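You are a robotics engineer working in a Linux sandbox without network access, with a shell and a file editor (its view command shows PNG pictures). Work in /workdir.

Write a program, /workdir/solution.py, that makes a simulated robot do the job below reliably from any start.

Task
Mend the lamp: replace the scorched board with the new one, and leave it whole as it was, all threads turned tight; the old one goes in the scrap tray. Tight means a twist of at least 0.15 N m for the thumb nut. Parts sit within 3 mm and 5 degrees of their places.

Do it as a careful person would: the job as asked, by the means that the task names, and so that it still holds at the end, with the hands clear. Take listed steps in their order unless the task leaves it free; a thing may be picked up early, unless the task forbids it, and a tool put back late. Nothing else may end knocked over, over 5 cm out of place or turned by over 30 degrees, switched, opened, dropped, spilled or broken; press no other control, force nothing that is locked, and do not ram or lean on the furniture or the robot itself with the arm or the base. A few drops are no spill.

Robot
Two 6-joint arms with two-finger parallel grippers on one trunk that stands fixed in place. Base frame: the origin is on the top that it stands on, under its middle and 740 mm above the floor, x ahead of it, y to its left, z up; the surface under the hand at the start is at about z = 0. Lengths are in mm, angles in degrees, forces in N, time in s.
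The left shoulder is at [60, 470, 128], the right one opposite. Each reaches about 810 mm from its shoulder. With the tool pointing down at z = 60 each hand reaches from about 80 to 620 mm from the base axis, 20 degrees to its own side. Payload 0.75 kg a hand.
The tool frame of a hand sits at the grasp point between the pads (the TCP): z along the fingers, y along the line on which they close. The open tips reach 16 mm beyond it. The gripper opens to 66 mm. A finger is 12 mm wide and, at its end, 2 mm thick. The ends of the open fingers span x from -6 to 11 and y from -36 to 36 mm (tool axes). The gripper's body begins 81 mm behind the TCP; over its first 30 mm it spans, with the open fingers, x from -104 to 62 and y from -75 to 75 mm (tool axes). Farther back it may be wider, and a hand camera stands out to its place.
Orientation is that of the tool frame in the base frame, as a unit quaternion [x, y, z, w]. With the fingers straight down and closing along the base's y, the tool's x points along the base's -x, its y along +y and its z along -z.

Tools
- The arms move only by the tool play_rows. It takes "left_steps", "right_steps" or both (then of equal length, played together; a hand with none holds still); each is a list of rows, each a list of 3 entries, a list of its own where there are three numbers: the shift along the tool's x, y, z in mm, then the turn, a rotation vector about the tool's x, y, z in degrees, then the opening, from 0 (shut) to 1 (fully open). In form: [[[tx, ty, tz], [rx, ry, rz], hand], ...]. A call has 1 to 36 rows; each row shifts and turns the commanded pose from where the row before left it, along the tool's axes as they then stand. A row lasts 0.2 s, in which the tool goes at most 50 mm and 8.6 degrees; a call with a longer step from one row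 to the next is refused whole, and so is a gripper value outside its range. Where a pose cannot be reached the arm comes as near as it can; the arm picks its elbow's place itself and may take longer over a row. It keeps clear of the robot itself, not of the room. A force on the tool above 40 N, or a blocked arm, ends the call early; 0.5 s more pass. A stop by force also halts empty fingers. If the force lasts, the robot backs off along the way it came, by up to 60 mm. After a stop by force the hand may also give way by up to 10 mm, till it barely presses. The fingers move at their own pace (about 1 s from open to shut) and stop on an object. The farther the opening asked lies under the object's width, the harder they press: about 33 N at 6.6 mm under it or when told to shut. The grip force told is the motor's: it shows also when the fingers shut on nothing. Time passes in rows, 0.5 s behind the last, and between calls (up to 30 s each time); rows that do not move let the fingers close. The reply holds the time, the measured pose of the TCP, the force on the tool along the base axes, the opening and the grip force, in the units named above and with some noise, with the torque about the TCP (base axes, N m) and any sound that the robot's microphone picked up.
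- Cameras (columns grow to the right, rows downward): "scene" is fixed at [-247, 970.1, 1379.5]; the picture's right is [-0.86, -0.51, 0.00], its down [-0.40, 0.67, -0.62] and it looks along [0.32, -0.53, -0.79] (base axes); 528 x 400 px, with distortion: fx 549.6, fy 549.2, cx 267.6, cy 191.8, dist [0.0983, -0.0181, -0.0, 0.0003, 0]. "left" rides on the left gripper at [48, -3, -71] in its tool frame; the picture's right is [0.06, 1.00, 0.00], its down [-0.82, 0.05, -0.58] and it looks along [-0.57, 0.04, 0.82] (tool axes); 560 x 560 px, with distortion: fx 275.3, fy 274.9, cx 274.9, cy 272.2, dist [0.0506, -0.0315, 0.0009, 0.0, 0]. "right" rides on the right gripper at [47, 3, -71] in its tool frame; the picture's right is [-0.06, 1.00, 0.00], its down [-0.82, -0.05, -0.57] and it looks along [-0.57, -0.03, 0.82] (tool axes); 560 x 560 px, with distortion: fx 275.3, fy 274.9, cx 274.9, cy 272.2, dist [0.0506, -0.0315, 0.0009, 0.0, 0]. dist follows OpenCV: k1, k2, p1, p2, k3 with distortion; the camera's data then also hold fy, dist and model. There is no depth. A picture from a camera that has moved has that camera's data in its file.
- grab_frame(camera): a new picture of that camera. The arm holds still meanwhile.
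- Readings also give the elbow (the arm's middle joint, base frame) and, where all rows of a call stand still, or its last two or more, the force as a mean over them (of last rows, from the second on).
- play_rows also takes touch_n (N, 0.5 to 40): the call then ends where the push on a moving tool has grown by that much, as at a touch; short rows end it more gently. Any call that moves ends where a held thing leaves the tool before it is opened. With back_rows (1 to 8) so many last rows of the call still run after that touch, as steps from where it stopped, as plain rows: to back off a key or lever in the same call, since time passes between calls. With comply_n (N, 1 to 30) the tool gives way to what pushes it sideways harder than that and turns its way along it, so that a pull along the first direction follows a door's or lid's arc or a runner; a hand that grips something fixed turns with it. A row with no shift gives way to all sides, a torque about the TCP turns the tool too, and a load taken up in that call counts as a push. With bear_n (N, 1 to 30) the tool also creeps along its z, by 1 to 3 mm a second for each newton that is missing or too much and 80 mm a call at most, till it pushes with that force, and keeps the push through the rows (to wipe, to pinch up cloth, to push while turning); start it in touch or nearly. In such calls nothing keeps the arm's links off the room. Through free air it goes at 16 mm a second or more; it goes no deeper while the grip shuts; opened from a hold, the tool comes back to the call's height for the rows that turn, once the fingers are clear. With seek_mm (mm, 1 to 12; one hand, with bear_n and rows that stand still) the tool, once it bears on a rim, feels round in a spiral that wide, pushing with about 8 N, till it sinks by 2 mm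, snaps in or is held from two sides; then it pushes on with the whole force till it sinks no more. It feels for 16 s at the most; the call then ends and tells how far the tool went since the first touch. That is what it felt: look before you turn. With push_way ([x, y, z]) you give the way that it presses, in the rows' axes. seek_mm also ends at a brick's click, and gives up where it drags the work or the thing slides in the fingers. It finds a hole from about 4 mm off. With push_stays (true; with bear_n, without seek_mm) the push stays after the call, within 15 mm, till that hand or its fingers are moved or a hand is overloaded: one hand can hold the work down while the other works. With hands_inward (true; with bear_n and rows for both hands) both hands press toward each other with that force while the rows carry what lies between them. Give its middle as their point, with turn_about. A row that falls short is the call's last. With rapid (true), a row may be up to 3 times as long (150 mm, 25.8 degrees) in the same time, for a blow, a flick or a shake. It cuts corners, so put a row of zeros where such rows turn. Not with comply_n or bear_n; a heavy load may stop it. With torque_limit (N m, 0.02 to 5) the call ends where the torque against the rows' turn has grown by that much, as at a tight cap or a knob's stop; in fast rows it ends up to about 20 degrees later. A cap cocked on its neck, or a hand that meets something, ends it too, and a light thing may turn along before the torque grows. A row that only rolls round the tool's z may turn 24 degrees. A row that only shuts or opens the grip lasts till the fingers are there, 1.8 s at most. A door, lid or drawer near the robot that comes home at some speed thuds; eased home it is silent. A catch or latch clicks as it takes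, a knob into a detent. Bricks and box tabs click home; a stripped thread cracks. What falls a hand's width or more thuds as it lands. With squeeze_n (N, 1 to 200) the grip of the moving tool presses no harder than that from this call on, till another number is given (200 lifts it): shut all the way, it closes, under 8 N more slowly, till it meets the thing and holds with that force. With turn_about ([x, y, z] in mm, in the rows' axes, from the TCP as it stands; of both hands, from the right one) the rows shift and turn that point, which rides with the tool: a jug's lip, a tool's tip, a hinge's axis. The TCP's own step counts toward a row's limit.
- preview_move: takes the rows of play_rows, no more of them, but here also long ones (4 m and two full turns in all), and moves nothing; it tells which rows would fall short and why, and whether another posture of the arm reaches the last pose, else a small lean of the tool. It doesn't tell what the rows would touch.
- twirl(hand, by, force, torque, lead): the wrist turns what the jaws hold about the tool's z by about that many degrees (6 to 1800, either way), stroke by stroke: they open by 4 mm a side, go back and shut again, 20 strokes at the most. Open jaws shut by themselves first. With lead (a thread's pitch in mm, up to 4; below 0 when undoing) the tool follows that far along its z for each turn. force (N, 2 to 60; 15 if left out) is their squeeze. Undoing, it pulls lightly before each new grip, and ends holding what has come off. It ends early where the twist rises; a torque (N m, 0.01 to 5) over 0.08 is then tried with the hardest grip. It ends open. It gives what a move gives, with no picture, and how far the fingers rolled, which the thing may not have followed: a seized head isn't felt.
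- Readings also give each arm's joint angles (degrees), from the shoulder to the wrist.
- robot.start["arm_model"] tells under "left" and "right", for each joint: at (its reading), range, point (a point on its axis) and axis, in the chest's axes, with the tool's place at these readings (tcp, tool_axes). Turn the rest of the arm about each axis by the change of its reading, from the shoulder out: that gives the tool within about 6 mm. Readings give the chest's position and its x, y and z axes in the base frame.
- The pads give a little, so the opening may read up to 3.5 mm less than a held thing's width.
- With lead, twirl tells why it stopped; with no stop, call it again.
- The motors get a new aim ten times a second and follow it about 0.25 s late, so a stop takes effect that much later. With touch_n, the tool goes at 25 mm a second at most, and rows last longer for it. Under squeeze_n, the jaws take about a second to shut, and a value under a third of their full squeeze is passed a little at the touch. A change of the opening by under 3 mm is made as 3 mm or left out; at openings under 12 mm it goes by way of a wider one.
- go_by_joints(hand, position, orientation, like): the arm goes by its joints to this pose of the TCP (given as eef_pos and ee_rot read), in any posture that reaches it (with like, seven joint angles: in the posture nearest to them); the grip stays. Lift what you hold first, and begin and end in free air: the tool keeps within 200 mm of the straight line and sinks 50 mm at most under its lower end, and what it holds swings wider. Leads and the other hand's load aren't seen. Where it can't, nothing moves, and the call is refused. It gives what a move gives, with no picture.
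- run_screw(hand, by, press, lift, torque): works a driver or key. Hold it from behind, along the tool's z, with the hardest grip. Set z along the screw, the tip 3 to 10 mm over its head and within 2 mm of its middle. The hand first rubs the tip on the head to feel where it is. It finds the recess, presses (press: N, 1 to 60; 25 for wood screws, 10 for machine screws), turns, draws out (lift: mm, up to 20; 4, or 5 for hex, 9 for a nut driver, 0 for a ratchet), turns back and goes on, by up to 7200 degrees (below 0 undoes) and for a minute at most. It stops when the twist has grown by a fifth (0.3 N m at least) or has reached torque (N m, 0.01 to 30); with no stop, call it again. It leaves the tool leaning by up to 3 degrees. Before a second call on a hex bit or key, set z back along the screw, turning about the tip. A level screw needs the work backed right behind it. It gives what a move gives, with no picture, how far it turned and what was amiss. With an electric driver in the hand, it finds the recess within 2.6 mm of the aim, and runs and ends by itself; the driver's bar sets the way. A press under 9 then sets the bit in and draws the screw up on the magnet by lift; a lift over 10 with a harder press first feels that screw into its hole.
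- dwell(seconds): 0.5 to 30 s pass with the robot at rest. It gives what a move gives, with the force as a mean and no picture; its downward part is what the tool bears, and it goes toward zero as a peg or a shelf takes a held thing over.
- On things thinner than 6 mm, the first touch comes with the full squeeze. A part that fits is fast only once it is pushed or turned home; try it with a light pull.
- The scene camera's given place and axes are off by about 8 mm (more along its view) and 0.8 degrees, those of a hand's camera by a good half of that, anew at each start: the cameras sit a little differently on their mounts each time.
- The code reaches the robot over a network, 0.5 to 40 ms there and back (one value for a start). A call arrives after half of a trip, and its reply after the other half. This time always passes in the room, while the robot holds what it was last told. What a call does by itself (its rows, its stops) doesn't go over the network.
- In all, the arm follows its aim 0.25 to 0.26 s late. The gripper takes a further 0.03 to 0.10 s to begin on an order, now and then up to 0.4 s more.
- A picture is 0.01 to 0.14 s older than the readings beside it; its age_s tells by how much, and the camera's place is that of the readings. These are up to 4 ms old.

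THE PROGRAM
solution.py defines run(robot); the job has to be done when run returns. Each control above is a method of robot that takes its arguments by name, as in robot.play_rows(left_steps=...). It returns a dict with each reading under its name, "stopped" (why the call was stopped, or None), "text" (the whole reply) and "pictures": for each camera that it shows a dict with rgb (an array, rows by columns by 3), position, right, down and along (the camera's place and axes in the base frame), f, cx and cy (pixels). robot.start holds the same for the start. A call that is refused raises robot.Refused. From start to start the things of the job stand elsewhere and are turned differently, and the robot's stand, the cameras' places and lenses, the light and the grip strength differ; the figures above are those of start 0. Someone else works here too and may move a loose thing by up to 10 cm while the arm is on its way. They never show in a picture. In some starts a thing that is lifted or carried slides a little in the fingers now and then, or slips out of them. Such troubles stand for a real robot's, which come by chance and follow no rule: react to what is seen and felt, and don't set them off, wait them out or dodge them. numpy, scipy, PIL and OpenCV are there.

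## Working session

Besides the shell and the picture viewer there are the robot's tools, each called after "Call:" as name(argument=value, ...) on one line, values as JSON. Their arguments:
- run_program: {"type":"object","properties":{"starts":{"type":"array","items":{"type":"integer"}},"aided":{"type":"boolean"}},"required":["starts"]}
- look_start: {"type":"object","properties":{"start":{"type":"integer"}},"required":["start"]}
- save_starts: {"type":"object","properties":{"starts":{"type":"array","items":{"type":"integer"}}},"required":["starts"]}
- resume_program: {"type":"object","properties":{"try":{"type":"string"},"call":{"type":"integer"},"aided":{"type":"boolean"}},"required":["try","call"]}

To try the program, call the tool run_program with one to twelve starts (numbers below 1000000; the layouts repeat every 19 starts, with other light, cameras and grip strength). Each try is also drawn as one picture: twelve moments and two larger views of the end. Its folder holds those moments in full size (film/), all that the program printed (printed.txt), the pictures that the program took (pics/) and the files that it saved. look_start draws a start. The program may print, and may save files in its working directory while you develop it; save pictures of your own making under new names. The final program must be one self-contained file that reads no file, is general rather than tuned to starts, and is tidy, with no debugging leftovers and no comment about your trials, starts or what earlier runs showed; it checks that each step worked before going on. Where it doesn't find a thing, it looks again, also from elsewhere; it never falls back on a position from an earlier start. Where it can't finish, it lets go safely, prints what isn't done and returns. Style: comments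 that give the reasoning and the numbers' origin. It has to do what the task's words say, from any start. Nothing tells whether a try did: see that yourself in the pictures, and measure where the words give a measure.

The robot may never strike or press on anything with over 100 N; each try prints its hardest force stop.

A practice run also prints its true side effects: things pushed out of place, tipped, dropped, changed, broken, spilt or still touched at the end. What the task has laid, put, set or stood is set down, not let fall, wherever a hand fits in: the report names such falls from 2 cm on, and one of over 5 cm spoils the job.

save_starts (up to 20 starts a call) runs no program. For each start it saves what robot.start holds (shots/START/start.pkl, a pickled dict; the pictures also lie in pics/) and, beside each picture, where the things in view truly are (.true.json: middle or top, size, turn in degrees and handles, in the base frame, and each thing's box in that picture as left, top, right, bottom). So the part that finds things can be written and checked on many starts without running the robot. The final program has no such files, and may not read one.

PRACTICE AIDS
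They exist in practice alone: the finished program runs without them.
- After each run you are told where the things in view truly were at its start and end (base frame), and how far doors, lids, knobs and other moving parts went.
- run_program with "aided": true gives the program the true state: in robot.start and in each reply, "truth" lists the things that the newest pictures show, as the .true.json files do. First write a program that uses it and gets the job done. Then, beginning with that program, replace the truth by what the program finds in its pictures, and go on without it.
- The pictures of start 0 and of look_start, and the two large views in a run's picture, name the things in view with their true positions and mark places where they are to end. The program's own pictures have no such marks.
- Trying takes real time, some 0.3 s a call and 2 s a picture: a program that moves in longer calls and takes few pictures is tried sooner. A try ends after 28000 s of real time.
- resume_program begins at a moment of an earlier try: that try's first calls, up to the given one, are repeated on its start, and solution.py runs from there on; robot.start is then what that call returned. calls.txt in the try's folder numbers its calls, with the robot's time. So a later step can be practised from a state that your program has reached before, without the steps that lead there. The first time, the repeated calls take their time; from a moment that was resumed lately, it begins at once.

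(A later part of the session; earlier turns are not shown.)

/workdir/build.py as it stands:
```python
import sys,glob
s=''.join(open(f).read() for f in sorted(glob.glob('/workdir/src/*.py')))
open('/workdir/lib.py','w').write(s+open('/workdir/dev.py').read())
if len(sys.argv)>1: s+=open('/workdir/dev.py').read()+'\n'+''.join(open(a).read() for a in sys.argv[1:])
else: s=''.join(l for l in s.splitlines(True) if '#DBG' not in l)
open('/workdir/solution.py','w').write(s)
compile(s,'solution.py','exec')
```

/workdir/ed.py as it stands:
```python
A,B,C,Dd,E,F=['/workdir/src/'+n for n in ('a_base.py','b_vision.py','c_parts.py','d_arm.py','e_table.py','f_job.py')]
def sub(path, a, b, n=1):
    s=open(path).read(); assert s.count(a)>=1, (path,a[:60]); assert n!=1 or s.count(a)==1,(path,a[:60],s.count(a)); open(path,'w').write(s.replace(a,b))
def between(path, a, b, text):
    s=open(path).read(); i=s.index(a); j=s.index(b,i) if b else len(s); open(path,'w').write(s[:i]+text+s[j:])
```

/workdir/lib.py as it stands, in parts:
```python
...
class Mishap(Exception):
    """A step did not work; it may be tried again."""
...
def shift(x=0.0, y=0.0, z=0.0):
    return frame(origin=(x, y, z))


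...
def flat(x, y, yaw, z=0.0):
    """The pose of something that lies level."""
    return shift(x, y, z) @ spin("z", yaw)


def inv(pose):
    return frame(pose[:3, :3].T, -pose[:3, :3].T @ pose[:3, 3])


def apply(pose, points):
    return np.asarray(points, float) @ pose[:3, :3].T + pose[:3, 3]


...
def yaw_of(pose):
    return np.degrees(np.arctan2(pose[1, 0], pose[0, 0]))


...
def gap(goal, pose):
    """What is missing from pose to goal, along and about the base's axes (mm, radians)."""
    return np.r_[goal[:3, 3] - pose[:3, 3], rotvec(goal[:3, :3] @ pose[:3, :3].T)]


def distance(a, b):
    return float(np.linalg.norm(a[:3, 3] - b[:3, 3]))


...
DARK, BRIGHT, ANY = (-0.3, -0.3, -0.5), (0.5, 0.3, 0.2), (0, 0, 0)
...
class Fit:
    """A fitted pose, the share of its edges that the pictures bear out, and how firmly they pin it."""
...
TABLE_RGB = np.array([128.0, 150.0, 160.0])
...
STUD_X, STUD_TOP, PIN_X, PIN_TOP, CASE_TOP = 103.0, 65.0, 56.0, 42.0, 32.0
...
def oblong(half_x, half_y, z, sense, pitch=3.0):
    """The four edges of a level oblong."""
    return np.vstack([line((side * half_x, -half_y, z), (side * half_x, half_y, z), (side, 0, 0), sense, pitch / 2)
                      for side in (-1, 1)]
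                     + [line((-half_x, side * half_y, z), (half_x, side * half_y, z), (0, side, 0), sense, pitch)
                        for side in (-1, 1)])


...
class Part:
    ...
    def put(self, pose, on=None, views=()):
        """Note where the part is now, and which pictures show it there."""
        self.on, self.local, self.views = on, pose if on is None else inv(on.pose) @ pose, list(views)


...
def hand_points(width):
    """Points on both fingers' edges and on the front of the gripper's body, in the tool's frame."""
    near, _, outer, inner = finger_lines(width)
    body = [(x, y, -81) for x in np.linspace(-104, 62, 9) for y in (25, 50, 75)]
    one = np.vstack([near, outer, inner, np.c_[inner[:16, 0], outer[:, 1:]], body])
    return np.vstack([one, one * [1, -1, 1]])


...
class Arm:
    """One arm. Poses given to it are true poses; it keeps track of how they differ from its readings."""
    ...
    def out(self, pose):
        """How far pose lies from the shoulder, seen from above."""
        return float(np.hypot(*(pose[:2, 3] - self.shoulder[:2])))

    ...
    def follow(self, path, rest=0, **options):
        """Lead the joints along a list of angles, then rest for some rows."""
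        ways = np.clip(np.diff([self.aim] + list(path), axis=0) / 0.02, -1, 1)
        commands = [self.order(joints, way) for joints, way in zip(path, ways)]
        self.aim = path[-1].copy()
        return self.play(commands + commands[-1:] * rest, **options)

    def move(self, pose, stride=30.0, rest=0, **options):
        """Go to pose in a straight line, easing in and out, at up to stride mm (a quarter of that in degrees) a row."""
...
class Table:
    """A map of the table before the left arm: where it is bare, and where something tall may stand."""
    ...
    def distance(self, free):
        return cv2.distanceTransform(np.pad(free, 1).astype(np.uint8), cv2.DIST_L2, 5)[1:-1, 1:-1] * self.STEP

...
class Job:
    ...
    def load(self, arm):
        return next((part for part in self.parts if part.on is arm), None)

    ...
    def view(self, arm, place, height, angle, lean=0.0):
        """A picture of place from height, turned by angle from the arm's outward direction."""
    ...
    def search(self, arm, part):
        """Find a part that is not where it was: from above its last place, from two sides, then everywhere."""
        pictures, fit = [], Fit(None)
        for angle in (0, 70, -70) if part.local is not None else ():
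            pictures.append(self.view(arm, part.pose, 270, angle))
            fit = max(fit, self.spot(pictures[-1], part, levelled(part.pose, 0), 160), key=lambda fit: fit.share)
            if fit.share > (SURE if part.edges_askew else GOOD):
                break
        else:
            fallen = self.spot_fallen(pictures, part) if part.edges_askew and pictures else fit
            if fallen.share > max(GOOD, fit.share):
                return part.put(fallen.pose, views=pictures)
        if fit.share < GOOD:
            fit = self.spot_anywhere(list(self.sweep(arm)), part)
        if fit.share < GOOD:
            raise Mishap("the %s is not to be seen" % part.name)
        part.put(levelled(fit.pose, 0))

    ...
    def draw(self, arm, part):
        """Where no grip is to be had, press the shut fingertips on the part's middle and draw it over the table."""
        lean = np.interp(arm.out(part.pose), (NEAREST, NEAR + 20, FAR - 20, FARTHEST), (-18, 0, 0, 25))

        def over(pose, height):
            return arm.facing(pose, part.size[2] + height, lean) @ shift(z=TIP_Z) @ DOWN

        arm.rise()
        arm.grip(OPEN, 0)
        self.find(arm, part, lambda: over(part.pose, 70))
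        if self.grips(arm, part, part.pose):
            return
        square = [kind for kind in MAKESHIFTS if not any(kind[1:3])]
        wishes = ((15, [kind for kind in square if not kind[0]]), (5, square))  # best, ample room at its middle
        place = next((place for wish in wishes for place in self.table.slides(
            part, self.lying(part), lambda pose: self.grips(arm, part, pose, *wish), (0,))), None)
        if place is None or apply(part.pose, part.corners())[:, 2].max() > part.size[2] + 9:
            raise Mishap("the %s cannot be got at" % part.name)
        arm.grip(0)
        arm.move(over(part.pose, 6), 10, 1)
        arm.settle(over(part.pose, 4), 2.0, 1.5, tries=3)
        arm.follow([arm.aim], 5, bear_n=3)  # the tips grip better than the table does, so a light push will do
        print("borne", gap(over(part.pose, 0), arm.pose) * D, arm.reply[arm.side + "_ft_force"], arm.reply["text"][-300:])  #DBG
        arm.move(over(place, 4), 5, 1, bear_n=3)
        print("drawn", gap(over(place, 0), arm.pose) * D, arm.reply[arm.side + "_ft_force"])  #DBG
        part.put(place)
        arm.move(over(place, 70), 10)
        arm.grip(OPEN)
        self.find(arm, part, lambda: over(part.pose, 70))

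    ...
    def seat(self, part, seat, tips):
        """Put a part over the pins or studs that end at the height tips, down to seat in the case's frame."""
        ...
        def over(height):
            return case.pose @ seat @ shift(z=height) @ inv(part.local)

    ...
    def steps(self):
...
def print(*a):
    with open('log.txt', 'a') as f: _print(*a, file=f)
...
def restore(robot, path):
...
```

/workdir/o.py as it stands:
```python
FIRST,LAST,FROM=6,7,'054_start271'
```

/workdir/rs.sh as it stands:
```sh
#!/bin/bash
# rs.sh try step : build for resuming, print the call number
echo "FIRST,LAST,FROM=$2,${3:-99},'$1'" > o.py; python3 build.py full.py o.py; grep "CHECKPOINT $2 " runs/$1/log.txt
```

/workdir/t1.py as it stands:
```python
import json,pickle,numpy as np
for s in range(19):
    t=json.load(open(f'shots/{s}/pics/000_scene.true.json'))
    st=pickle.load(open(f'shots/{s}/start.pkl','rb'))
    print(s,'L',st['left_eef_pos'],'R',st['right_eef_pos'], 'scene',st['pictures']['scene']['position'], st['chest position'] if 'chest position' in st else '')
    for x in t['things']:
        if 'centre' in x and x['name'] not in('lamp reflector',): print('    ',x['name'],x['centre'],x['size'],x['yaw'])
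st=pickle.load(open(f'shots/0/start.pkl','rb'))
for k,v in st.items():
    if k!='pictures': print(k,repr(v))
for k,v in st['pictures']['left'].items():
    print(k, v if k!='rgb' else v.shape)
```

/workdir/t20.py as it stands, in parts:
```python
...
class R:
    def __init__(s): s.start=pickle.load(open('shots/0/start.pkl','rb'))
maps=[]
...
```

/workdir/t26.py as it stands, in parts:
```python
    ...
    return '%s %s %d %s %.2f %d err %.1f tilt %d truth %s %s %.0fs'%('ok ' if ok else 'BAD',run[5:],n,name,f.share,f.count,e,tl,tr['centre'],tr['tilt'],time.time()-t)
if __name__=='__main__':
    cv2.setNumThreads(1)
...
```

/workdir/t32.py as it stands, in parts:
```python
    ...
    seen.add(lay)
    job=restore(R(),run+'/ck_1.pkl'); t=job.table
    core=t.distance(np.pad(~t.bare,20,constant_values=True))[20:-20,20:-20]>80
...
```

Call:
resume_program(try="054_start271", call=266)

```text
start 271: the program ran to its end; ended at 430 s after 54 calls; force stops 0; side effects: none; picture: runs/055_start271/film.png
truly, at the start (base frame, mm): lamp case middle [372.0, 190.0, 33.0], turned -97.0 degrees; new board middle [78.0, 339.0, 6.0], turned -169.0 degrees; lamp reflector middle [372.0, 190.0, 41.0], turned -97.0 degrees; lamp lens middle [372.0, 190.0, 57.0], turned -97.0 degrees; thumb nut middle [384.0, 292.0, 63.0], turned -97.0 degrees; thumb nut middle [360.0, 87.0, 63.0], turned -97.0 degrees; scrap tray top [182.0, 116.0, 4.0], turned 99.0 degrees; scrap tray middle [182.0, 116.0, 14.0], turned 99.0 degrees
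truly, at the end (base frame, mm): lamp case middle [370.0, 190.0, 33.0], turned -96.0 degrees; new board middle [371.0, 190.0, 38.0], turned -96.0 degrees; lamp reflector middle [265.0, 359.0, 9.0], turned -81.0 degrees; lamp lens middle [444.0, 488.0, 8.0], turned 84.0 degrees; thumb nut middle [325.0, 518.0, 8.0], turned -166.0 degrees; thumb nut middle [323.0, 448.0, 8.0], turned -132.0 degrees; scorched board middle [181.0, 115.0, 10.0], turned -81.0 degrees; scrap tray top [182.0, 116.0, 4.0], turned 99.0 degrees; scrap tray middle [182.0, 116.0, 14.0], turned 99.0 degrees; leaflet middle [568.0, 38.0, 133.0], turned -92.0 degrees
```

```bash
cd /workdir; cut -c1-600 runs/055_start271/log.txt | head -30; sed -n 272,284p runs/055_start271/calls.txt
```

```text
STEP 6 fit the new board call 266 t 0
CHECKPOINT 6 call 266 t 0
    fit 1 c272 new board 0.99 216 [-0.8   0.66 -1.23 -0.01  0.   -0.07] 0.02s
borne [-0.49  1.54 -2.26 -0.02 -0.15 -0.04] [0.2, -1.3, 3.5] rip_width: 66.0
right_grasp_force: 0.0
right_joint angles: [-0.2, -26.0, 0.0, 116.6, 0.1, 89.4, -0.3]
right_elbow: [-18.0, -469.9, 424.1]
left joints allow a turn about the tool's z of: [170.0, -170.0]
chest position: [-0.1, 0.1, 128.0]
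chest axes: [[1.0, 0.0, 0.0], [0.0, 1.0, 0.0], [0.0, 0.0, 1.0]]
drawn [-1.07 -2.72 -0.13 -0.32  0.02 -0.16] [0.0, 8.8, 6.9]
    fit 8 c284 new board 0.99 226 [ 1.48  6.49 -0.03 -0.01  0.03  6.72] 0.14s
    fit 9 c290 new board 0.98 224 [-0.04 -0.28 -0.13 -0.01 -0.02 -0.03] 0.02s
    fit 10 c292 new board 0.99 208 [-0.14  0.01  0.36  0.   -0.04 -0.08] 0.02s
    fit 11 c298 new board 0.99 196 [ 0.05 -0.02 -0.05  0.02 -0.22 -0.02] 0.01s
    fit 12 c302 lamp case 0.93 109 [-0.17 -2.27  0.41  0.04 -0.01  0.79] 0.02s
    fit 13 c302 lamp case alone 0.96 108 [ 0.01 -0.01  0.    0.02 -0.01 -0.01] 0.02s
    fit 14 c303 new board 0.99 197 [ 0.04 -0.03  0.05  0.05 -0.16  0.12] 0.01s
    fit 15 c307 new board 0.99 205 [ 0.07  0.11  0.33 -0.13 -0.3  -0.09] 0.01s
    fit 16 c315 new board 0.99 205 [ 0.03 -0.02  0.03 -0.03 -0.14  0.07] 0.01s
lower new board 1.5 [1.63 1.72] [ 0.11  0.48 -0.18 -0.03  0.15  0.03]
    fit 17 c317 new board 0.99 202 [ 0.02  0.03  0.01 -0.05 -0.18 -0.01] 0.01s
lower new board -1.5 [0.19 0.49] [-0.24  0.5  -0.34 -0.13  0.27 -0.02]
    fit 18 c320 lamp case 0.98 351 [ 0.47  0.24 -0.38 -0.07 -0.01  0.06] 0.03s
    fit 19 c320 lamp case alone 0.88 135 [-0.05 -0.04 -0.    0.   -0.    0.01] 0.02s
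    fit 20 c320 new board 0.99 216 [-0.03 -0.28  0.12 -0.01 -0.04 -0.04] 0.02s
The lamp is mended.
END call 320 t 429.5
272 374.4 s grab_frame
273 375.4 s play_rows
274 377.8 s play_rows
275 378.7 s play_rows
276 380.4 s play_rows
277 384.7 s play_rows
278 386.9 s play_rows
279 387.8 s play_rows
280 388.9 s play_rows
281 390.0 s play_rows
282 390.8 s go_by_joints
283 391.9 s play_rows
284 391.9 s grab_frame
```

```bash
cd /workdir; python3 - <<'E'
from ed import *
sub(F,'''        arm.follow([arm.aim], 5, bear_n=3)  # the tips grip better than the table does, so a light push will do
        print("borne", gap(over(part.pose, 0), arm.pose) * D, arm.reply[arm.side + "_ft_force"], arm.reply["text"][-300:])  #DBG
        arm.move(over(place, 4), 5, 1, bear_n=3)
''','''        arm.follow([arm.aim], 12, bear_n=5)  # the tips grip better than the table does, so a light push will do
        print("borne", gap(over(part.pose, 0), arm.pose) * D, arm.reply[arm.side + "_ft_force"])  #DBG
        arm.move(over(place, 4), 5, 1, bear_n=5)
''')
E
grep -l drawn runs/0{47,49,51,53,54}*/log.txt; grep -B6 -A3 drawn runs/053_start252/log.txt | cut -c1-160; grep -B9 -A3 drawn runs/049_start233/log.txt | cut -c1-160;  ./rs.sh 053_start252 6 7
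```

```text
runs/047_start214/log.txt
runs/049_start233/log.txt
runs/053_start252/log.txt
runs/054_start271/log.txt
    fit 270 c249 scorched board 0.9 190 [-0.    0.02  0.02  0.07  0.01  0.03] 0.01s
lower scorched board -1.5 [-0.6  -0.57] [-2.02 -0.02  0.59 -0.01  0.15 -0.25]
    fit 271 c252 scorched board 0.98 225 [ 0.31  1.74 -0.55 -0.    0.02  0.23] 0.02s
STEP 6 fit the new board call 253 t 368
CHECKPOINT 6 call 253 t 367.8
    fit 272 c259 new board 0.99 204 [-0.36  0.29 -0.83 -0.    0.01 -0.06] 0.02s
drawn [-0.49  0.69  3.34  0.11  0.1  -0.17] [-0.4, 8.4, 2.3]
    fit 279 c271 new board 0.09 21 [ 1.41 -0.1   0.06  0.    0.   -0.44] 0.13s
    spot 280 c274 new board 0.99 250 [ 73.47 239.47  -1.37] -3.8 0.0 0.14s
    fit 281 c278 new board 0.99 206 [ 0.07 -0.19 -0.98 -0.01 -0.02  0.14] 0.02s
    fit 243 c262 scorched board 0.97 224 [-0.22  2.02 -0.58  0.    0.01 -0.24] 0.01s
STEP 6 fit the new board call 263 t 369
CHECKPOINT 6 call 263 t 369.2
    fit 244 c269 new board 0.99 211 [-0.52 -0.79 -0.19 -0.    0.    0.03] 0.02s
  [call 274 play_rows t=384] {} stops so far: 1, the hardest at 42 N / stopped in row 3 (left hand): the force on the tool passed its limit at 42 N (the reading
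Could not fit the new board: stopped in row 3 (left hand): the force on the tool passed its limit at 42 N (the readings are from after the stop); the commanded 
STEP 6 fit the new board call 279 t 390
    fit 251 c284 new board 0.99 201 [-11.11  -1.16  -0.27  -0.    -0.    -0.14] 0.11s
    fit 252 c289 new board 0.99 214 [-0.11  0.46  0.08 -0.    0.02 -0.05] 0.02s
drawn [-1.6  -0.56 -0.18 -0.1   0.18 -0.38] [1.3, 11.5, 16.8]
    fit 253 c301 new board 0.99 217 [ 1.22  0.56 -0.22 -0.    0.01 -3.77] 0.02s
    fit 254 c307 new board 0.98 223 [ 0.13 -0.13 -0.15 -0.   -0.03 -0.03] 0.02s
    fit 255 c309 new board 0.98 207 [ 0.1  -0.32 -0.48  0.   -0.04 -0.  ] 0.02s
CHECKPOINT 6 call 253 t 367.8
```

```bash
cd /workdir; ./rs.sh 049_start233 6 7
```

```text
CHECKPOINT 6 call 263 t 369.2
```

Call:
resume_program(try="049_start233", call=263)

```text
start 233: the program ran to its end; ended at 434 s after 54 calls; force stops 0; side effects: none; picture: runs/056_start233/film.png
truly, at the start (base frame, mm): lamp case middle [372.0, 190.0, 33.0], turned -97.0 degrees; new board middle [78.0, 339.0, 6.0], turned -169.0 degrees; lamp reflector middle [372.0, 190.0, 41.0], turned -97.0 degrees; lamp lens middle [372.0, 190.0, 57.0], turned -97.0 degrees; thumb nut middle [384.0, 292.0, 63.0], turned -97.0 degrees; thumb nut middle [360.0, 87.0, 63.0], turned -97.0 degrees; scrap tray top [182.0, 116.0, 4.0], turned 99.0 degrees; scrap tray middle [182.0, 116.0, 14.0], turned 99.0 degrees; leaflet middle [568.0, 38.0, 133.0], turned -92.0 degrees
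truly, at the end (base frame, mm): lamp case middle [368.0, 191.0, 33.0], turned -97.0 degrees; new board middle [369.0, 190.0, 38.0], turned -97.0 degrees; lamp reflector middle [263.0, 360.0, 9.0], turned -82.0 degrees; lamp lens middle [443.0, 478.0, 8.0], turned 83.0 degrees; thumb nut middle [323.0, 518.0, 8.0], turned -169.0 degrees; thumb nut middle [322.0, 449.0, 8.0], turned -134.0 degrees; scorched board middle [182.0, 118.0, 10.0], turned -81.0 degrees; scrap tray top [183.0, 116.0, 4.0], turned 99.0 degrees; scrap tray middle [183.0, 116.0, 14.0], turned 99.0 degrees; leaflet middle [568.0, 38.0, 133.0], turned -92.0 degrees
```

```bash
cd /workdir; cut -c1-200 runs/056_start233/log.txt | head -12; ./rs.sh 054_start271 6 7
```

```text
STEP 6 fit the new board call 263 t 0
CHECKPOINT 6 call 263 t 0
    fit 1 c269 new board 0.99 209 [-0.46 -0.85 -0.2  -0.    0.    0.01] 0.02s
borne [-0.25  2.19 -0.4  -0.    0.27 -0.08] [0.8, 2.0, 17.4]
drawn [-0.82 -4.06 -0.09 -0.44  0.03 -0.  ] [0.5, 10.4, 11.6]
    fit 8 c281 new board 0.99 231 [ 1.98  7.87 -0.38 -0.    0.02  5.89] 0.13s
    fit 9 c286 new board 0.99 216 [ 0.07 -0.03  0.07 -0.    0.02 -0.01] 0.02s
    fit 10 c292 new board 0.99 225 [-0.07  0.   -0.21 -0.   -0.01  0.13] 0.02s
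    fit 11 c294 new board 0.99 201 [-0.03 -0.3   0.01 -0.    0.01 -0.12] 0.02s
    fit 12 c297 new board 0.99 200 [-0.12 -0.    0.07 -0.01 -0.1  -0.07] 0.01s
    fit 13 c301 lamp case 0.93 107 [-0.02 -3.85  0.74 -0.   -0.03 -0.11] 0.02s
    fit 14 c301 lamp case alone 0.98 103 [-0.01 -0.07  0.01  0.   -0.01 -0.05] 0.02s
CHECKPOINT 6 call 266 t 367.0
```

Call:
resume_program(try="054_start271", call=266)

```text
start 271: the program ran to its end; ended at 431 s after 53 calls; force stops 0; side effects: none; picture: runs/057_start271/film.png
truly, at the start (base frame, mm): lamp case middle [372.0, 190.0, 33.0], turned -97.0 degrees; new board middle [78.0, 339.0, 6.0], turned -169.0 degrees; lamp reflector middle [372.0, 190.0, 41.0], turned -97.0 degrees; lamp lens middle [372.0, 190.0, 57.0], turned -97.0 degrees; thumb nut middle [384.0, 292.0, 63.0], turned -97.0 degrees; thumb nut middle [360.0, 87.0, 63.0], turned -97.0 degrees; scrap tray top [182.0, 116.0, 4.0], turned 99.0 degrees; scrap tray middle [182.0, 116.0, 14.0], turned 99.0 degrees
truly, at the end (base frame, mm): lamp case middle [370.0, 190.0, 33.0], turned -96.0 degrees; new board middle [371.0, 190.0, 38.0], turned -96.0 degrees; lamp reflector middle [265.0, 359.0, 9.0], turned -81.0 degrees; lamp lens middle [444.0, 488.0, 8.0], turned 84.0 degrees; thumb nut middle [325.0, 518.0, 8.0], turned -166.0 degrees; thumb nut middle [323.0, 448.0, 8.0], turned -132.0 degrees; scorched board middle [181.0, 115.0, 10.0], turned -81.0 degrees; scrap tray top [182.0, 116.0, 4.0], turned 99.0 degrees; scrap tray middle [182.0, 116.0, 14.0], turned 99.0 degrees; leaflet middle [568.0, 38.0, 133.0], turned -92.0 degrees
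```

```bash
cd /workdir; cut -c1-200 runs/057_start271/log.txt | head -12
```

```text
STEP 6 fit the new board call 266 t 0
CHECKPOINT 6 call 266 t 0
    fit 1 c272 new board 0.99 216 [-0.8   0.66 -1.3  -0.01  0.   -0.05] 0.02s
borne [-0.26  0.44 -0.1  -0.04 -0.04 -0.11] [0.2, -0.9, 6.9]
drawn [-1.11 -3.98 -0.11 -0.35  0.24  0.08] [0.2, 10.4, 12.0]
    fit 8 c284 new board 0.99 225 [ 1.95  5.76  0.08 -0.    0.01  2.44] 0.13s
    fit 9 c290 new board 0.99 219 [-0.23 -0.02 -0.12 -0.   -0.03 -0.08] 0.02s
    fit 10 c292 new board 0.99 202 [ 0.05 -0.01  0.17  0.01 -0.02  0.03] 0.02s
    fit 11 c297 new board 0.99 200 [-0.09 -0.04  0.19 -0.02 -0.17  0.05] 0.01s
    fit 12 c301 lamp case 0.96 98 [-0.27 -2.39  0.4   0.03  0.01  0.75] 0.02s
    fit 13 c301 lamp case alone 0.96 98 [-0.   -0.    0.    0.01  0.   -0.  ] 0.02s
    fit 14 c302 new board 0.98 198 [ 0.04 -0.03  0.08  0.04 -0.15  0.15] 0.02s
```

```bash
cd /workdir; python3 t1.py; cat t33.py
```

```text
0 L [381.8, 297.9, 221.4] R [348.9, -52.4, 219.4] scene [-247.   970.1 1379.5] [-0.0, 0.0, 128.1]
     lamp case [359.0, 108.0, 33.0] [250.0, 80.0, 65.0] -120.0
     new board [205.0, 326.0, 6.0] [140.0, 30.0, 12.0] 113.0
     lamp lens [359.0, 108.0, 57.0] [230.0, 52.0, 15.0] -120.0
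     thumb nut [411.0, 197.0, 63.0] [22.0, 22.0, 16.0] -120.0
     thumb nut [306.0, 19.0, 63.0] [22.0, 22.0, 16.0] -120.0
     scrap tray [315.0, -210.0, 14.0] [200.0, 120.0, 28.0] -109.0
     leaflet [613.0, 164.0, 133.0] [420.0, 193.0, 265.0] -91.0
1 L [306.0, 175.6, 251.6] R [334.5, -112.0, 220.6] scene [-244.6 -580.  1118.5] [-0.0, 0.0, 128.1]
     lamp case [364.0, 79.0, 33.0] [250.0, 80.0, 65.0] -80.0
     new board [89.0, 235.0, 6.0] [140.0, 30.0, 12.0] 179.0
     lamp lens [364.0, 79.0, 57.0] [230.0, 52.0, 15.0] -80.0
     thumb nut [346.0, 181.0, 63.0] [22.0, 22.0, 16.0] -80.0
     thumb nut [381.0, -22.0, 63.0] [22.0, 22.0, 16.0] -80.0
     scrap tray [335.0, -208.0, 14.0] [200.0, 120.0, 28.0] -144.0
     leaflet [576.0, -14.0, 133.0] [420.0, 193.0, 265.0] -89.0
2 L [357.2, 215.7, 221.5] R [337.4, -102.7, 220.1] scene [  47.   -10.2 1058.5] [-0.2, -0.1, 127.9]
     lamp case [428.0, 71.0, 33.0] [250.0, 80.0, 65.0] -92.0
     new board [265.0, 222.0, 6.0] [140.0, 30.0, 12.0] -128.0
     lamp lens [428.0, 71.0, 57.0] [230.0, 52.0, 15.0] -92.0
     thumb nut [432.0, 174.0, 63.0] [22.0, 22.0, 16.0] -92.0
     thumb nut [424.0, -32.0, 63.0] [22.0, 22.0, 16.0] -92.0
     scrap tray [213.0, -181.0, 14.0] [200.0, 120.0, 28.0] 77.0
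     leaflet [651.0, -200.0, 133.0] [420.0, 193.0, 265.0] -88.0
3 L [405.8, 360.8, 248.8] R [288.7, 2.0, 219.8] scene [  94.8 1440.6  972. ] [0.0, -0.1, 128.1]
     lamp case [247.0, 159.0, 33.0] [250.0, 80.0, 65.0] -164.0
     new board [346.0, 307.0, 6.0] [140.0, 30.0, 12.0] -42.0
     lamp lens [247.0, 159.0, 57.0] [230.0, 52.0, 15.0] -164.0
     thumb nut [345.0, 188.0, 63.0] [22.0, 22.0, 16.0] -164.0
     thumb nut [148.0, 131.0, 63.0] [22.0, 22.0, 16.0] -164.0
     scrap tray [289.0, -184.0, 14.0] [200.0, 120.0, 28.0] -81.0
     leaflet [598.0, 179.0, 133.0] [420.0, 193.0, 265.0] -100.0
4 L [316.3, 274.1, 316.4] R [349.2, -52.5, 219.6] scene [-11.    1.5 963.2] [0.0, 0.0, 128.1]
     lamp case [337.0, 148.0, 33.0] [250.0, 80.0, 65.0] -78.0
     new board [204.0, 23.0, 6.0] [140.0, 30.0, 12.0] 75.0
     lamp lens [337.0, 148.0, 57.0] [230.0, 52.0, 15.0] -78.0
     thumb nut [316.0, 249.0, 63.0] [22.0, 22.0, 16.0] -78.0
     thumb nut [357.0, 47.0, 63.0] [22.0, 22.0, 16.0] -78.0
     leaflet [565.0, 26.0, 133.0] [420.0, 193.0, 265.0] -94.0
     scrap tray [289.0, -267.0, 14.0] [200.0, 120.0, 28.0] -82.0
5 L [288.4, 409.7, 259.6] R [395.5, -469.4, 203.2] scene [-133.6  515.7  843.4] [0.1, 0.0, 128.1]
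     lamp case [372.0, 190.0, 33.0] [250.0, 80.0, 65.0] -97.0
     new board [78.0, 339.0, 6.0] [140.0, 30.0, 12.0] -169.0
     lamp lens [372.0, 190.0, 57.0] [230.0, 52.0, 15.0] -97.0
     thumb nut [384.0, 292.0, 63.0] [22.0, 22.0, 16.0] -97.0
     thumb nut [360.0, 87.0, 63.0] [22.0, 22.0, 16.0] -97.0
     scrap tray [182.0, 116.0, 14.0] [200.0, 120.0, 28.0] 99.0
6 L [348.0, 230.0, 221.9] R [327.7, -130.3, 220.8] scene [-185.6  493.5 1128.7] [-0.1, -0.0, 128.0]
     lamp case [416.0, 74.0, 33.0] [250.0, 80.0, 65.0] -95.0
     new board [174.0, 229.0, 6.0] [140.0, 30.0, 12.0] 160.0
     lamp lens [416.0, 74.0, 57.0] [230.0, 52.0, 15.0] -95.0
     thumb nut [424.0, 176.0, 63.0] [22.0, 22.0, 16.0] -95.0
     thumb nut [408.0, -29.0, 63.0] [22.0, 22.0, 16.0] -95.0
     scrap tray [218.0, -213.0, 14.0] [200.0, 120.0, 28.0] 63.0
     leaflet [669.0, -6.0, 133.0] [420.0, 193.0, 265.0] -86.0
7 L [344.1, 74.0, 220.3] R [374.4, -271.2, 221.5] scene [148.2  28.1 971.5] [0.0, 0.0, 127.9]
     lamp case [430.0, -37.0, 33.0] [250.0, 80.0, 65.0] -125.0
     new board [252.0, 128.0, 6.0] [140.0, 30.0, 12.0] 103.0
     lamp lens [430.0, -37.0, 57.0] [230.0, 52.0, 15.0] -125.0
     thumb nut [489.0, 48.0, 63.0] [22.0, 22.0, 16.0] -125.0
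     thumb nut [371.0, -121.0, 63.0] [22.0, 22.0, 16.0] -125.0
     scrap tray [407.0, -322.0, 14.0] [200.0, 120.0, 28.0] -58.0
     leaflet [670.0, -21.0, 133.0] [420.0, 193.0, 265.0] -94.0
8 L [317.3, 154.1, 245.5] R [325.6, -135.4, 220.9] scene [-259.5 -456.3  746.6] [0.1, -0.1, 128.0]
     lamp case [211.0, 46.0, 33.0] [250.0, 80.0, 65.0] -110.0
     new board [235.0, 281.0, 6.0] [140.0, 30.0, 12.0] -27.0
     lamp lens [211.0, 46.0, 57.0] [230.0, 52.0, 15.0] -110.0
     thumb nut [245.0, 143.0, 63.0] [22.0, 22.0, 16.0] -110.0
     thumb nut [176.0, -51.0, 63.0] [22.0, 22.0, 16.0] -110.0
     scrap tray [327.0, -257.0, 14.0] [200.0, 120.0, 28.0] -59.0
     leaflet [592.0, 41.0, 133.0] [420.0, 193.0, 265.0] -101.0
9 L [326.2, 134.0, 249.8] R [329.7, -125.1, 220.8] scene [   1.7   37.2 1021.3] [0.1, -0.2, 128.0]
     lamp case [333.0, 29.0, 33.0] [250.0, 80.0, 65.0] -156.0
     new board [221.0, 384.0, 6.0] [140.0, 30.0, 12.0] -88.0
     lamp lens [333.0, 29.0, 57.0] [230.0, 52.0, 15.0] -156.0
     thumb nut [427.0, 71.0, 63.0] [22.0, 22.0, 16.0] -156.0
     thumb nut [239.0, -13.0, 63.0] [22.0, 22.0, 16.0] -156.0
     scrap tray [174.0, -203.0, 14.0] [200.0, 120.0, 28.0] -56.0
     leaflet [625.0, 181.0, 133.0] [420.0, 193.0, 265.0] -89.0
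10 L [311.7, 278.4, 263.1] R [341.6, -87.0, 220.1] scene [-2.0000e-01  6.3480e+02  1.1108e+03] [-0.1, 0.2, 127.9]
     lamp case [242.0, 99.0, 33.0] [250.0, 80.0, 65.0] -107.0
     new board [403.0, 206.0, 6.0] [140.0, 30.0, 12.0] -120.0
     lamp lens [242.0, 99.0, 57.0] [230.0, 52.0, 15.0] -107.0
     thumb nut [272.0, 198.0, 63.0] [22.0, 22.0, 16.0] -107.0
     thumb nut [212.0, 1.0, 63.0] [22.0, 22.0, 16.0] -107.0
     scrap tray [243.0, -225.0, 14.0] [200.0, 120.0, 28.0] -124.0
     leaflet [608.0, 11.0, 133.0] [420.0, 193.0, 265.0] -101.0
11 L [282.1, 213.5, 302.9] R [287.8, -19.5, 219.5] scene [ -42.3 -384.8  852.8] [0.2, 0.1, 127.9]
     lamp case [263.0, 96.0, 33.0] [250.0, 80.0, 65.0] -77.0
     new board [302.0, 404.0, 6.0] [140.0, 30.0, 12.0] 119.0
     lamp lens [263.0, 96.0, 57.0] [230.0, 52.0, 15.0] -77.0
     thumb nut [240.0, 197.0, 63.0] [22.0, 22.0, 16.0] -77.0
     thumb nut [285.0, -4.0, 63.0] [22.0, 22.0, 16.0] -77.0
     scrap tray [257.0, -199.0, 14.0] [200.0, 120.0, 28.0] -116.0
     leaflet [634.0, 210.0, 133.0] [420.0, 193.0, 265.0] -101.0
12 L [302.4, 290.1, 326.2] R [288.1, -24.6, 220.1] scene [-59.6 884.4 333.3] [0.0, -0.2, 127.9]
     lamp case [339.0, 129.0, 33.0] [250.0, 80.0, 65.0] -112.0
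     new board [223.0, 398.0, 6.0] [140.0, 30.0, 12.0] 123.0
     lamp lens [339.0, 129.0, 57.0] [230.0, 52.0, 15.0] -112.0
     thumb nut [378.0, 224.0, 63.0] [22.0, 22.0, 16.0] -112.0
     thumb nut [300.0, 33.0, 63.0] [22.0, 22.0, 16.0] -112.0
     scrap tray [245.0, -191.0, 14.0] [200.0, 120.0, 28.0] -82.0
     leaflet [571.0, 111.0, 133.0] [420.0, 193.0, 265.0] -84.0
13 L [305.5, 178.6, 271.0] R [330.2, -124.2, 220.6] scene [ -40.  -811.  1053.1] [0.0, -0.0, 128.1]
     lamp case [311.0, 41.0, 33.0] [250.0, 80.0, 65.0] -68.0
     new board [298.0, 317.0, 6.0] [140.0, 30.0, 12.0] -124.0
     lamp lens [311.0, 41.0, 57.0] [230.0, 52.0, 15.0] -68.0
     thumb nut [272.0, 137.0, 63.0] [22.0, 22.0, 16.0] -68.0
     thumb nut [349.0, -54.0, 63.0] [22.0, 22.0, 16.0] -68.0
     scrap tray [235.0, -251.0, 14.0] [200.0, 120.0, 28.0] -128.0
     leaflet [620.0, -18.0, 133.0] [420.0, 193.0, 265.0] -73.0
14 L [267.5, 232.0, 335.0] R [347.8, -58.1, 219.5] scene [-321.4 -488.   634.8] [-0.2, 0.1, 128.1]
     lamp case [188.0, 87.0, 33.0] [250.0, 80.0, 65.0] -93.0
     new board [302.0, 322.0, 6.0] [140.0, 30.0, 12.0] 145.0
     lamp lens [188.0, 87.0, 57.0] [230.0, 52.0, 15.0] -93.0
     thumb nut [193.0, 189.0, 63.0] [22.0, 22.0, 16.0] -93.0
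     thumb nut [183.0, -16.0, 63.0] [22.0, 22.0, 16.0] -93.0
     scrap tray [211.0, -201.0, 14.0] [200.0, 120.0, 28.0] -70.0
     leaflet [504.0, 151.0, 133.0] [420.0, 193.0, 265.0] -90.0
15 L [267.3, 232.2, 336.7] R [350.0, -46.6, 219.4] scene [ -15.4 -435.3  837. ] [-0.1, -0.2, 128.2]
     lamp case [310.0, 136.0, 33.0] [250.0, 80.0, 65.0] -119.0
     new board [294.0, 376.0, 6.0] [140.0, 30.0, 12.0] 120.0
     lamp lens [310.0, 136.0, 57.0] [230.0, 52.0, 15.0] -119.0
     thumb nut [359.0, 226.0, 63.0] [22.0, 22.0, 16.0] -119.0
     thumb nut [260.0, 45.0, 63.0] [22.0, 22.0, 16.0] -119.0
     scrap tray [250.0, -208.0, 14.0] [200.0, 120.0, 28.0] -110.0
     leaflet [583.0, 94.0, 133.0] [420.0, 193.0, 265.0] -77.0
16 L [329.5, 257.1, 260.2] R [349.4, -52.5, 219.4] scene [-407.3 -619.6  908.4] [-0.2, 0.1, 128.0]
     lamp case [245.0, 94.0, 33.0] [250.0, 80.0, 65.0] -86.0
     new board [273.0, 347.0, 6.0] [140.0, 30.0, 12.0] 63.0
     lamp lens [245.0, 94.0, 57.0] [230.0, 52.0, 15.0] -86.0
     thumb nut [238.0, 197.0, 63.0] [22.0, 22.0, 16.0] -86.0
     thumb nut [252.0, -9.0, 63.0] [22.0, 22.0, 16.0] -86.0
     scrap tray [252.0, -185.0, 14.0] [200.0, 120.0, 28.0] -27.0
     leaflet [599.0, 27.0, 133.0] [420.0, 193.0, 265.0] -95.0
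17 L [359.2, 212.2, 221.0] R [277.0, -79.9, 265.3] scene [-233.9 -665.5  355.4] [0.1, 0.0, 127.8]
     lamp case [301.0, 63.0, 33.0] [250.0, 80.0, 65.0] -84.0
     new board [215.0, 341.0, 6.0] [140.0, 30.0, 12.0] 103.0
     lamp lens [301.0, 63.0, 57.0] [230.0, 52.0, 15.0] -84.0
     thumb nut [290.0, 166.0, 63.0] [22.0, 22.0, 16.0] -84.0
     thumb nut [311.0, -39.0, 63.0] [22.0, 22.0, 16.0] -84.0
     leaflet [551.0, 177.0, 133.0] [420.0, 193.0, 265.0] -88.0
     scrap tray [282.0, -221.0, 14.0] [200.0, 120.0, 28.0] -111.0
18 L [274.9, 315.8, 346.2] R [395.6, -469.3, 203.3] scene [-54.3 326.9 898. ] [-0.2, -0.1, 128.0]
     lamp case [276.0, 182.0, 33.0] [250.0, 80.0, 65.0] -93.0
     new board [400.0, 254.0, 6.0] [140.0, 30.0, 12.0] -71.0
     lamp lens [276.0, 182.0, 57.0] [230.0, 52.0, 15.0] -93.0
     thumb nut [281.0, 285.0, 63.0] [22.0, 22.0, 16.0] -93.0
     thumb nut [272.0, 79.0, 63.0] [22.0, 22.0, 16.0] -93.0
     scrap tray [288.0, -112.0, 14.0] [200.0, 120.0, 28.0] -108.0
stopped None
text 'time: 0.0\nleft_eef_pos: [381.8, 297.9, 221.4]\nleft_ee_rot: [0.002, 1.0, 0.003, -0.007]\nleft_ft_force: [0.4, 0.0, 1.1]\nleft_wrist_torque: [0.02, 0.03, -0.01]\nleft_grip_width: 66.0\nleft_grasp_force: 0.0\nleft_joint angles: [28.1, 1.6, 0.0, 89.4, 0.1, 89.9, 27.9]\nleft_elbow: [120.0, 438.0, 425.9]\nright_eef_pos: [348.9, -52.4, 219.4]\nright_ee_rot: [-0.002, 1.0, -0.006, -0.006]\nright_ft_force: [0.2, 0.0, 0.1]\nright_wrist_torque: [-0.06, 0.04, 0.0]\nright_grip_width: 66.0\nright_grasp_force: 0.1\nright_joint angles: [55.3, 35.4, 0.0, 38.9, 0.2, 106.7, 55.0]\nright_elbow: [187.1, -286.9, 337.9]\nchest position: [-0.0, 0.0, 128.1]\nchest axes: [[1.0, -0.0002, 0.0], [0.0002, 1.0, 0.0], [0.0, 0.0, 1.0]]'
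time 0.0
left_eef_pos [381.8, 297.9, 221.4]
left_ee_rot [0.002, 1.0, 0.003, -0.007]
left_ft_force [0.4, 0.0, 1.1]
left_wrist_torque [0.02, 0.03, -0.01]
left_grip_width 66.0
left_grasp_force 0.0
left_joint angles [28.1, 1.6, 0.0, 89.4, 0.1, 89.9, 27.9]
left_elbow [120.0, 438.0, 425.9]
right_eef_pos [348.9, -52.4, 219.4]
right_ee_rot [-0.002, 1.0, -0.006, -0.006]
right_ft_force [0.2, 0.0, 0.1]
right_wrist_torque [-0.06, 0.04, 0.0]
right_grip_width 66.0
right_grasp_force 0.1
right_joint angles [55.3, 35.4, 0.0, 38.9, 0.2, 106.7, 55.0]
right_elbow [187.1, -286.9, 337.9]
chest position [-0.0, 0.0, 128.1]
chest axes [[1.0, -0.0002, 0.0], [0.0002, 1.0, 0.0], [0.0, 0.0, 1.0]]
arm_model {'left': {'at': [28.09, 1.57, 0.01, 89.4, 0.07, 89.9, 27.88], 'range': [[-175.0, 175.0], [-104.0, 70.0], [0.0, 0.0], [2.0, 178.0], [-175.0, 175.0], [-105.0, 126.0], [-175.0, 175.0]], 'point': [[60.0, 470.0, -48.0], [60.0, 470.0, 0.0], [60.0, 470.0, 0.0], [119.8, 438.1, 298.3], [296.2, 343.9, 294.9], [384.4, 296.9, 293.2], [383.0, 297.5, 188.5]], 'axis': [[0.0, 0.0, -1.0], [0.4708, 0.8822, 0.0], [0.0, 0.0, 0.0], [0.4708, 0.8822, 0.0], [-0.8821, 0.4707, 0.0169], [0.4708, 0.8822, -0.0012], [0.014, -0.0061, 0.9999]], 'slides': [False, False, False, False, False, False, False], 'tcp': [381.7, 298.1, 93.5], 'tool_axes': [[-0.9999, 0.0028, 0.0132], [0.0029, 1.0, 0.0061], [-0.0132, 0.0061, -0.9999]]}, 'right': {'at': [55.27, 35.42, 0.0, 38.91, 0.2, 106.71, 55.05], 'range': [[-175.0, 175.0], [-104.0, 70.0], [0.0, 0.0], [2.0, 178.0], [-175.0, 175.0], [-105.0, 126.0], [-175.0, 175.0]], 'point': [[60.0, -470.0, -48.0], [60.0, -470.0, 0.0], [60.0, -470.0, 0.0], [186.7, -287.2, 210.0], [296.4, -129.0, 264.0], [351.2, -49.8, 291.1], [349.9, -51.2, 186.3]], 'axis': [[0.0, 0.0, 1.0], [-0.8219, 0.5697, 0.0], [0.0,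 0.0, 0.0], [-0.8219, 0.5697, 0.0], [0.5485, 0.7913, 0.2702], [-0.8224, 0.5689, 0.0034], [-0.0131, -0.013, -0.9998]], 'slides': [False, False, False, False, False, False, False], 'tcp': [348.7, -52.4, 91.4], 'tool_axes': [[-0.9999, -0.004, 0.0123], [-0.0042, 0.9999, -0.0129], [-0.0123, -0.0129, -0.9998]]}}
position [335.4 294.  293.2]
right [-0.0566  0.9984  0.0043]
down [0.8249 0.0443 0.5635]
along [ 0.5624  0.0355 -0.8261]
f 275.3
cx 274.9
cy 272.2
fy 274.9
dist [ 0.0506 -0.0315  0.0009  0.      0.    ]
model radial
age_s 0.022
rgb (560, 560, 3)
from lib import *
import glob,json
class R: pass
ims=[]; seen=set()
for run in sorted(glob.glob('runs/04[79]_start*')+glob.glob('runs/051_*'))[::-1]:
    lay=int(run[-3:])%19
    if lay in seen: continue
    seen.add(lay)
    job=restore(R(),run+'/ck_2.pkl'); T=job.table
    tall=~T.bare&(T.distance(~(T.distance(~T.bare)>80))<125)|(T.headroom==0)&(np.linalg.norm(T.points[...,:2],axis=-1)<70)
    T.headroom=T.distance(~tall)
    for n in job.nuts: n.on,n.local=job.case,job.seats[n]
    out=[]; frm=[]
    try:
        for part,o,b in ((job.nuts[0],270,-10),(job.nuts[1],270,-10),(job.lens,420,0),(job.reflector,360,25)):
            pl=T.place_for(part,job.lying()+[job.between],[job.left],job.left.post(o,b,0)); part.put(pl); out.append((int(pl[0,3]),int(pl[1,3])))
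        pl=T.place_for(job.old,job.lying(),[job.left,job.right],shift(250),FARTHEST-10); job.old.put(pl); out.append((int(pl[0,3]),int(pl[1,3])))
    except Mishap as m: out.append(m); print(lay,out)
    im=np.dstack([T.bare*160]*3).astype(np.uint8); im[T.headroom==0]=(0,0,120)
    for p,col in zip(job.parts,[(255,100,0),(0,80,160),(0,200,0),(255,255,255),(0,0,255),(0,255,255),(255,0,255),(255,0,255)]):
        if p.local is not None and p.on is None: im[T.under(p.pose,p.size)]=col
    im=np.ascontiguousarray(im[::-1][:200,10:170]); im=cv2.resize(im,None,fx=1.3,fy=1.3,interpolation=cv2.INTER_NEAREST); cv2.putText(im,str(lay),(3,15),0,.5,(0,255,0),1); ims.append(im)
while len(ims)%7: ims.append(ims[0]*0)
cv2.imwrite('v/a.png',np.vstack([np.hstack(ims[i:i+7]) for i in range(0,len(ims),7)]))
```

```bash
cd /workdir; cat > mock.py <<'E'
# kinematic mock with perfect perception: planning on random layouts
import sys, glob, pickle, collections, os
import lib
from lib import *
START = pickle.load(open('shots/0/start.pkl', 'rb'))
class R: pass
if not os.path.exists('cover.pkl'):
    n = 0; runs = sorted(glob.glob('runs/05[134]_start*'))
    for run in runs: n = n + restore(R(), run + '/ck_1.pkl').table.bare.astype(int)
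    pickle.dump(n, open('cover.pkl', 'wb'))
COVER = pickle.load(open('cover.pkl', 'rb')) >= 4
class Robot:
    start = START
    class Refused(Exception): pass
def foot(pose, size, m=0):
    return apply(pose, oblong(size[0] / 2 + m, size[1] / 2 + m, 0, ANY, 10.0)[:, :3])
def inside(pts, pose, size, m=0): return (abs(apply(inv(pose), pts)[:, :2]) < np.array(size[:2]) / 2 + m).all(1)
SIZES = dict(case=(250, 80), new=(140, 30), tray=(200, 120), leaf=(420, 193))
def layout(seed):
    g = np.random.default_rng(seed); u = g.uniform
    while True:
        L = dict(case=flat(u(180, 440), u(-100, 220), u(-170, -50)), new=flat(u(70, 450), u(-250, 420), u(0, 360)),
                 tray=flat(u(170, 420), u(-330, -100) if u() < .7 else u(-100, 350), u(0, 360)), leaf=flat(u(500, 680), u(-200, 220), u(-103, -73)))
        ok = all(not inside(foot(L[a], SIZES[a]), L[b], SIZES[b], 30).any() for a in L for b in L if a != b)
        for a in L:
            for c, r in (((60, 470), 115), ((60, -470), 115), ((0, 0), 90)): ok &= np.linalg.norm(foot(L[a], SIZES[a])[:, :2] - c, axis=1).min() > r
        if ok: return L
CAM = np.array([(x, y, z) for x in (30, 70) for y in (-25, 25) for z in (-70, -100)])
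def play_one(seed, L=None, verbose=False):
    L = L or layout(seed); job = Job(Robot()); notes = []; step = ['']
    def note(s):
        if (step[0], s) not in notes: notes.append((step[0], s))
    def check(arm):
        pose = arm.pose; load = job.load(arm)
        pts = apply(pose, np.vstack([hand_points(arm.width), CAM])); lp = np.zeros((0, 3))
        if load: lp = apply(load.pose, np.vstack([oblong(*load.size[:2] / 2, 0, ANY, 15.)[:, :3]]))
        for nm, p in (('hand', pts), ('load', lp)):
            if not len(p): continue
            q = apply(inv(L['leaf']), p)
            if ((abs(q[:, 0]) < 210) & (q[:, 2] < 265) & (q[:, 1] > -96 + q[:, 2] * 0.45) & (q[:, 1] < 96)).any(): note(nm + ' hits leaflet')
            for c in ((60, 470), (60, -470)):
                if ((np.linalg.norm(p[:, :2] - c, axis=1) < 62) & (p[:, 2] < 150)).any(): note(nm + ' hits foot')
            for o in job.parts:
                if o.on is None and o.local is not None and o is not load and o is not job.target and not (o is job.case and job.target is not None and job.target.on is job.case):
                    q = apply(inv(o.pose), p)
                    if any((abs(q - c) < np.array(h) - 1.6).all(1).any() for c, h in o.boxes) and not (nm == 'load' and o is job.case): note('%s hits %s' % (nm, o.name))
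    job.target = None
    for arm in (job.left, job.right):
        def follow(path, rest=0, arm=arm, **o):
            for j in path: arm.joints = arm.aim = j.copy(); check(arm)
            arm.command = arm.aim.copy(); return True
        def move(pose, *a, arm=arm, **o):
            Arm.move(arm, pose, *a, **o)
            if distance(arm.pose, pose) > 3: note('%s short by %d' % (arm.side, distance(arm.pose, pose) // 10 * 10))
            return True
        def grip(w, *a, arm=arm, **o): arm.width = w if w else arm.width * bool(job.load(arm))
        arm.follow, arm.move, arm.grip = follow, move, grip
        arm.anchor = lambda: None; arm.look = lambda: None; arm.find_mount = lambda: None
        arm.settle = lambda pose, *a, arm=arm, **k: arm.move(pose)
        arm.drag = lambda pose, arm=arm: arm.move(pose)
        arm.reply = collections.defaultdict(lambda: [0, 0, 0])
    def shut_on(arm, name, width): arm.width = width
    def lift(arm, part):
        part.put(part.pose, arm); arm.move(shift(z=40) @ arm.pose); return True
    _approach, _draw, _slide = job.approach, job.draw, job.slide
    def approach(arm, part): job.target = part; return _approach(arm, part)
    def draw(arm, part): note('(draw %s)' % part.name); return _draw(arm, part)
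    def slide(arm, *a): job.target = job.case; note('(slide %s)' % arm.side); return _slide(arm, *a)
    def undo(nut): job.approach(job.left, nut); shut_on(job.left, '', 22); lift(job.left, nut)
    def put_on(nut): job.seat(nut, job.seats[nut], STUD_TOP)
    truth = {job.case: L['case'], job.new: L['new'], job.tray: L['tray']}
    def sees(arm, pose): return arm.out(pose) < 720
    def spot_anywhere(pictures, part, sigma=None):
        pose = truth[part] if part.local is None else part.pose
        return Fit(pose, float(sees(pictures[0], pose)), 100)
    def sweep(arm):
        for _ in Job.sweep(job, arm): yield arm
    def calibrate(arm, part):
        for along, height, angle, lean in ((0, 230, 0, 0), (-40, 180, 80, 0), (40, 190, -80, 0), (40, 170, 35, 8), (-40, 160, -35, -5)):
            job.view(arm, part.pose @ shift(along), height, angle, lean)
        arm.calibrated = True; return []
    def get_ready(arm, part):
        pics = list(sweep(arm)); f = spot_anywhere(pics, part)
        if not f.share: raise Mishap('the %s is not to be seen' % part.name)
        part.put(f.pose); calibrate(arm, part); return pics
    def search(arm, part):
        f = spot_anywhere(list(sweep(arm)), part)
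        if not f.share: raise Mishap('the %s is not to be seen' % part.name)
        part.put(f.pose)
    def table(pictures, parts):
        x, y = np.meshgrid(np.arange(-450, 452, 5.), np.arange(-650, 652, 5.)); P = apply(Table.MIDDLE, np.stack([x, y, 0 * x], -1))
        q = apply(inv(L['leaf']), P); t = apply(inv(L['tray']), P)
        bare = COVER & ~((q[..., 1] > -100) & (abs(q[..., 0]) < 215 + 0.2 * (q[..., 1] + 100))) & ~((abs(t[..., 0]) < 106) & (abs(t[..., 1]) < 66))
        rgb = np.where(bare[..., None], TABLE_RGB, [200, 100, 50.]); pic = R(); pic.pose = shift(350, 200, 9000)
        old = lib.from_above; lib.from_above = lambda *a: (rgb, np.ones(bare.shape, bool), P)
        try: return Table([pic], parts)
        finally: lib.from_above = old
    lib.Table = table; lib.print = print if verbose else lambda *a: None
    job.__dict__.update(shut_on=shut_on, lift=lift, approach=approach, draw=draw, slide=slide, undo=undo, put_on=put_on, see=lambda *a: True, check_load=lambda *a: None,
                        spot_anywhere=spot_anywhere, sweep=sweep, calibrate=calibrate, get_ready=get_ready, search=search)
    for name, f in job.steps():
        step[0] = name
        try: f()
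        except Mishap as m: note('FAIL ' + str(m)); break
    return notes, job, L
def brief(L): return ' '.join('%s(%d,%d,%d)' % (k, *p[:2, 3], yaw_of(p)) for k, p in L.items())
def one(seed):
    n, job, L = play_one(seed); return seed, n, brief(L)
if __name__ == '__main__':
    import multiprocessing as mp
    cnt = collections.defaultdict(list)
    with mp.Pool(2) as p:
        for seed, notes, b in p.imap(one, range(int(sys.argv[1]), int(sys.argv[2]))):
            for n in notes: cnt[n].append(seed)
    for k, v in sorted(cnt.items(), key=lambda kv: -len(kv[1])): print(len(v), k, v[:7])
E
python3 build.py full.py; export OMP_NUM_THREADS=1 OPENBLAS_NUM_THREADS=1; time python3 mock.py 0 100
```

```text
28 ('take off the first nut', '(slide left)') [2, 4, 5, 12, 13, 19, 20]
27 ('slide the lamp back to its place', '(slide left)') [2, 4, 5, 12, 13, 19, 20]
15 ('fit the new board', '(draw new board)') [8, 15, 16, 29, 49, 50, 51]
8 ('find the lamp and the new board', 'FAIL the new board is not to be seen') [3, 32, 35, 36, 43, 48, 66]
4 ('take off the first nut', '(slide right)') [21, 25, 54, 69]
4 ('slide the lamp back to its place', '(slide right)') [21, 25, 54, 69]
3 ('fit the new board', 'hand hits lamp case') [1, 49, 87]
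3 ('fit the new board', 'left short by 30') [8, 92, 97]
2 ('fit the new board', 'left short by 10') [8, 97]
2 ('take off the first nut', 'FAIL the lamp cannot be brought within reach') [11, 31]
1 ('lay the scorched board in the scrap tray', 'FAIL no bare place for the scorched board') [26]
1 ('fit the new board', 'left short by 0') [50]
1 ('fit the new board', 'left short by 20') [92]
real	2m1.308s
user	3m52.987s
sys	0m0.473s
```

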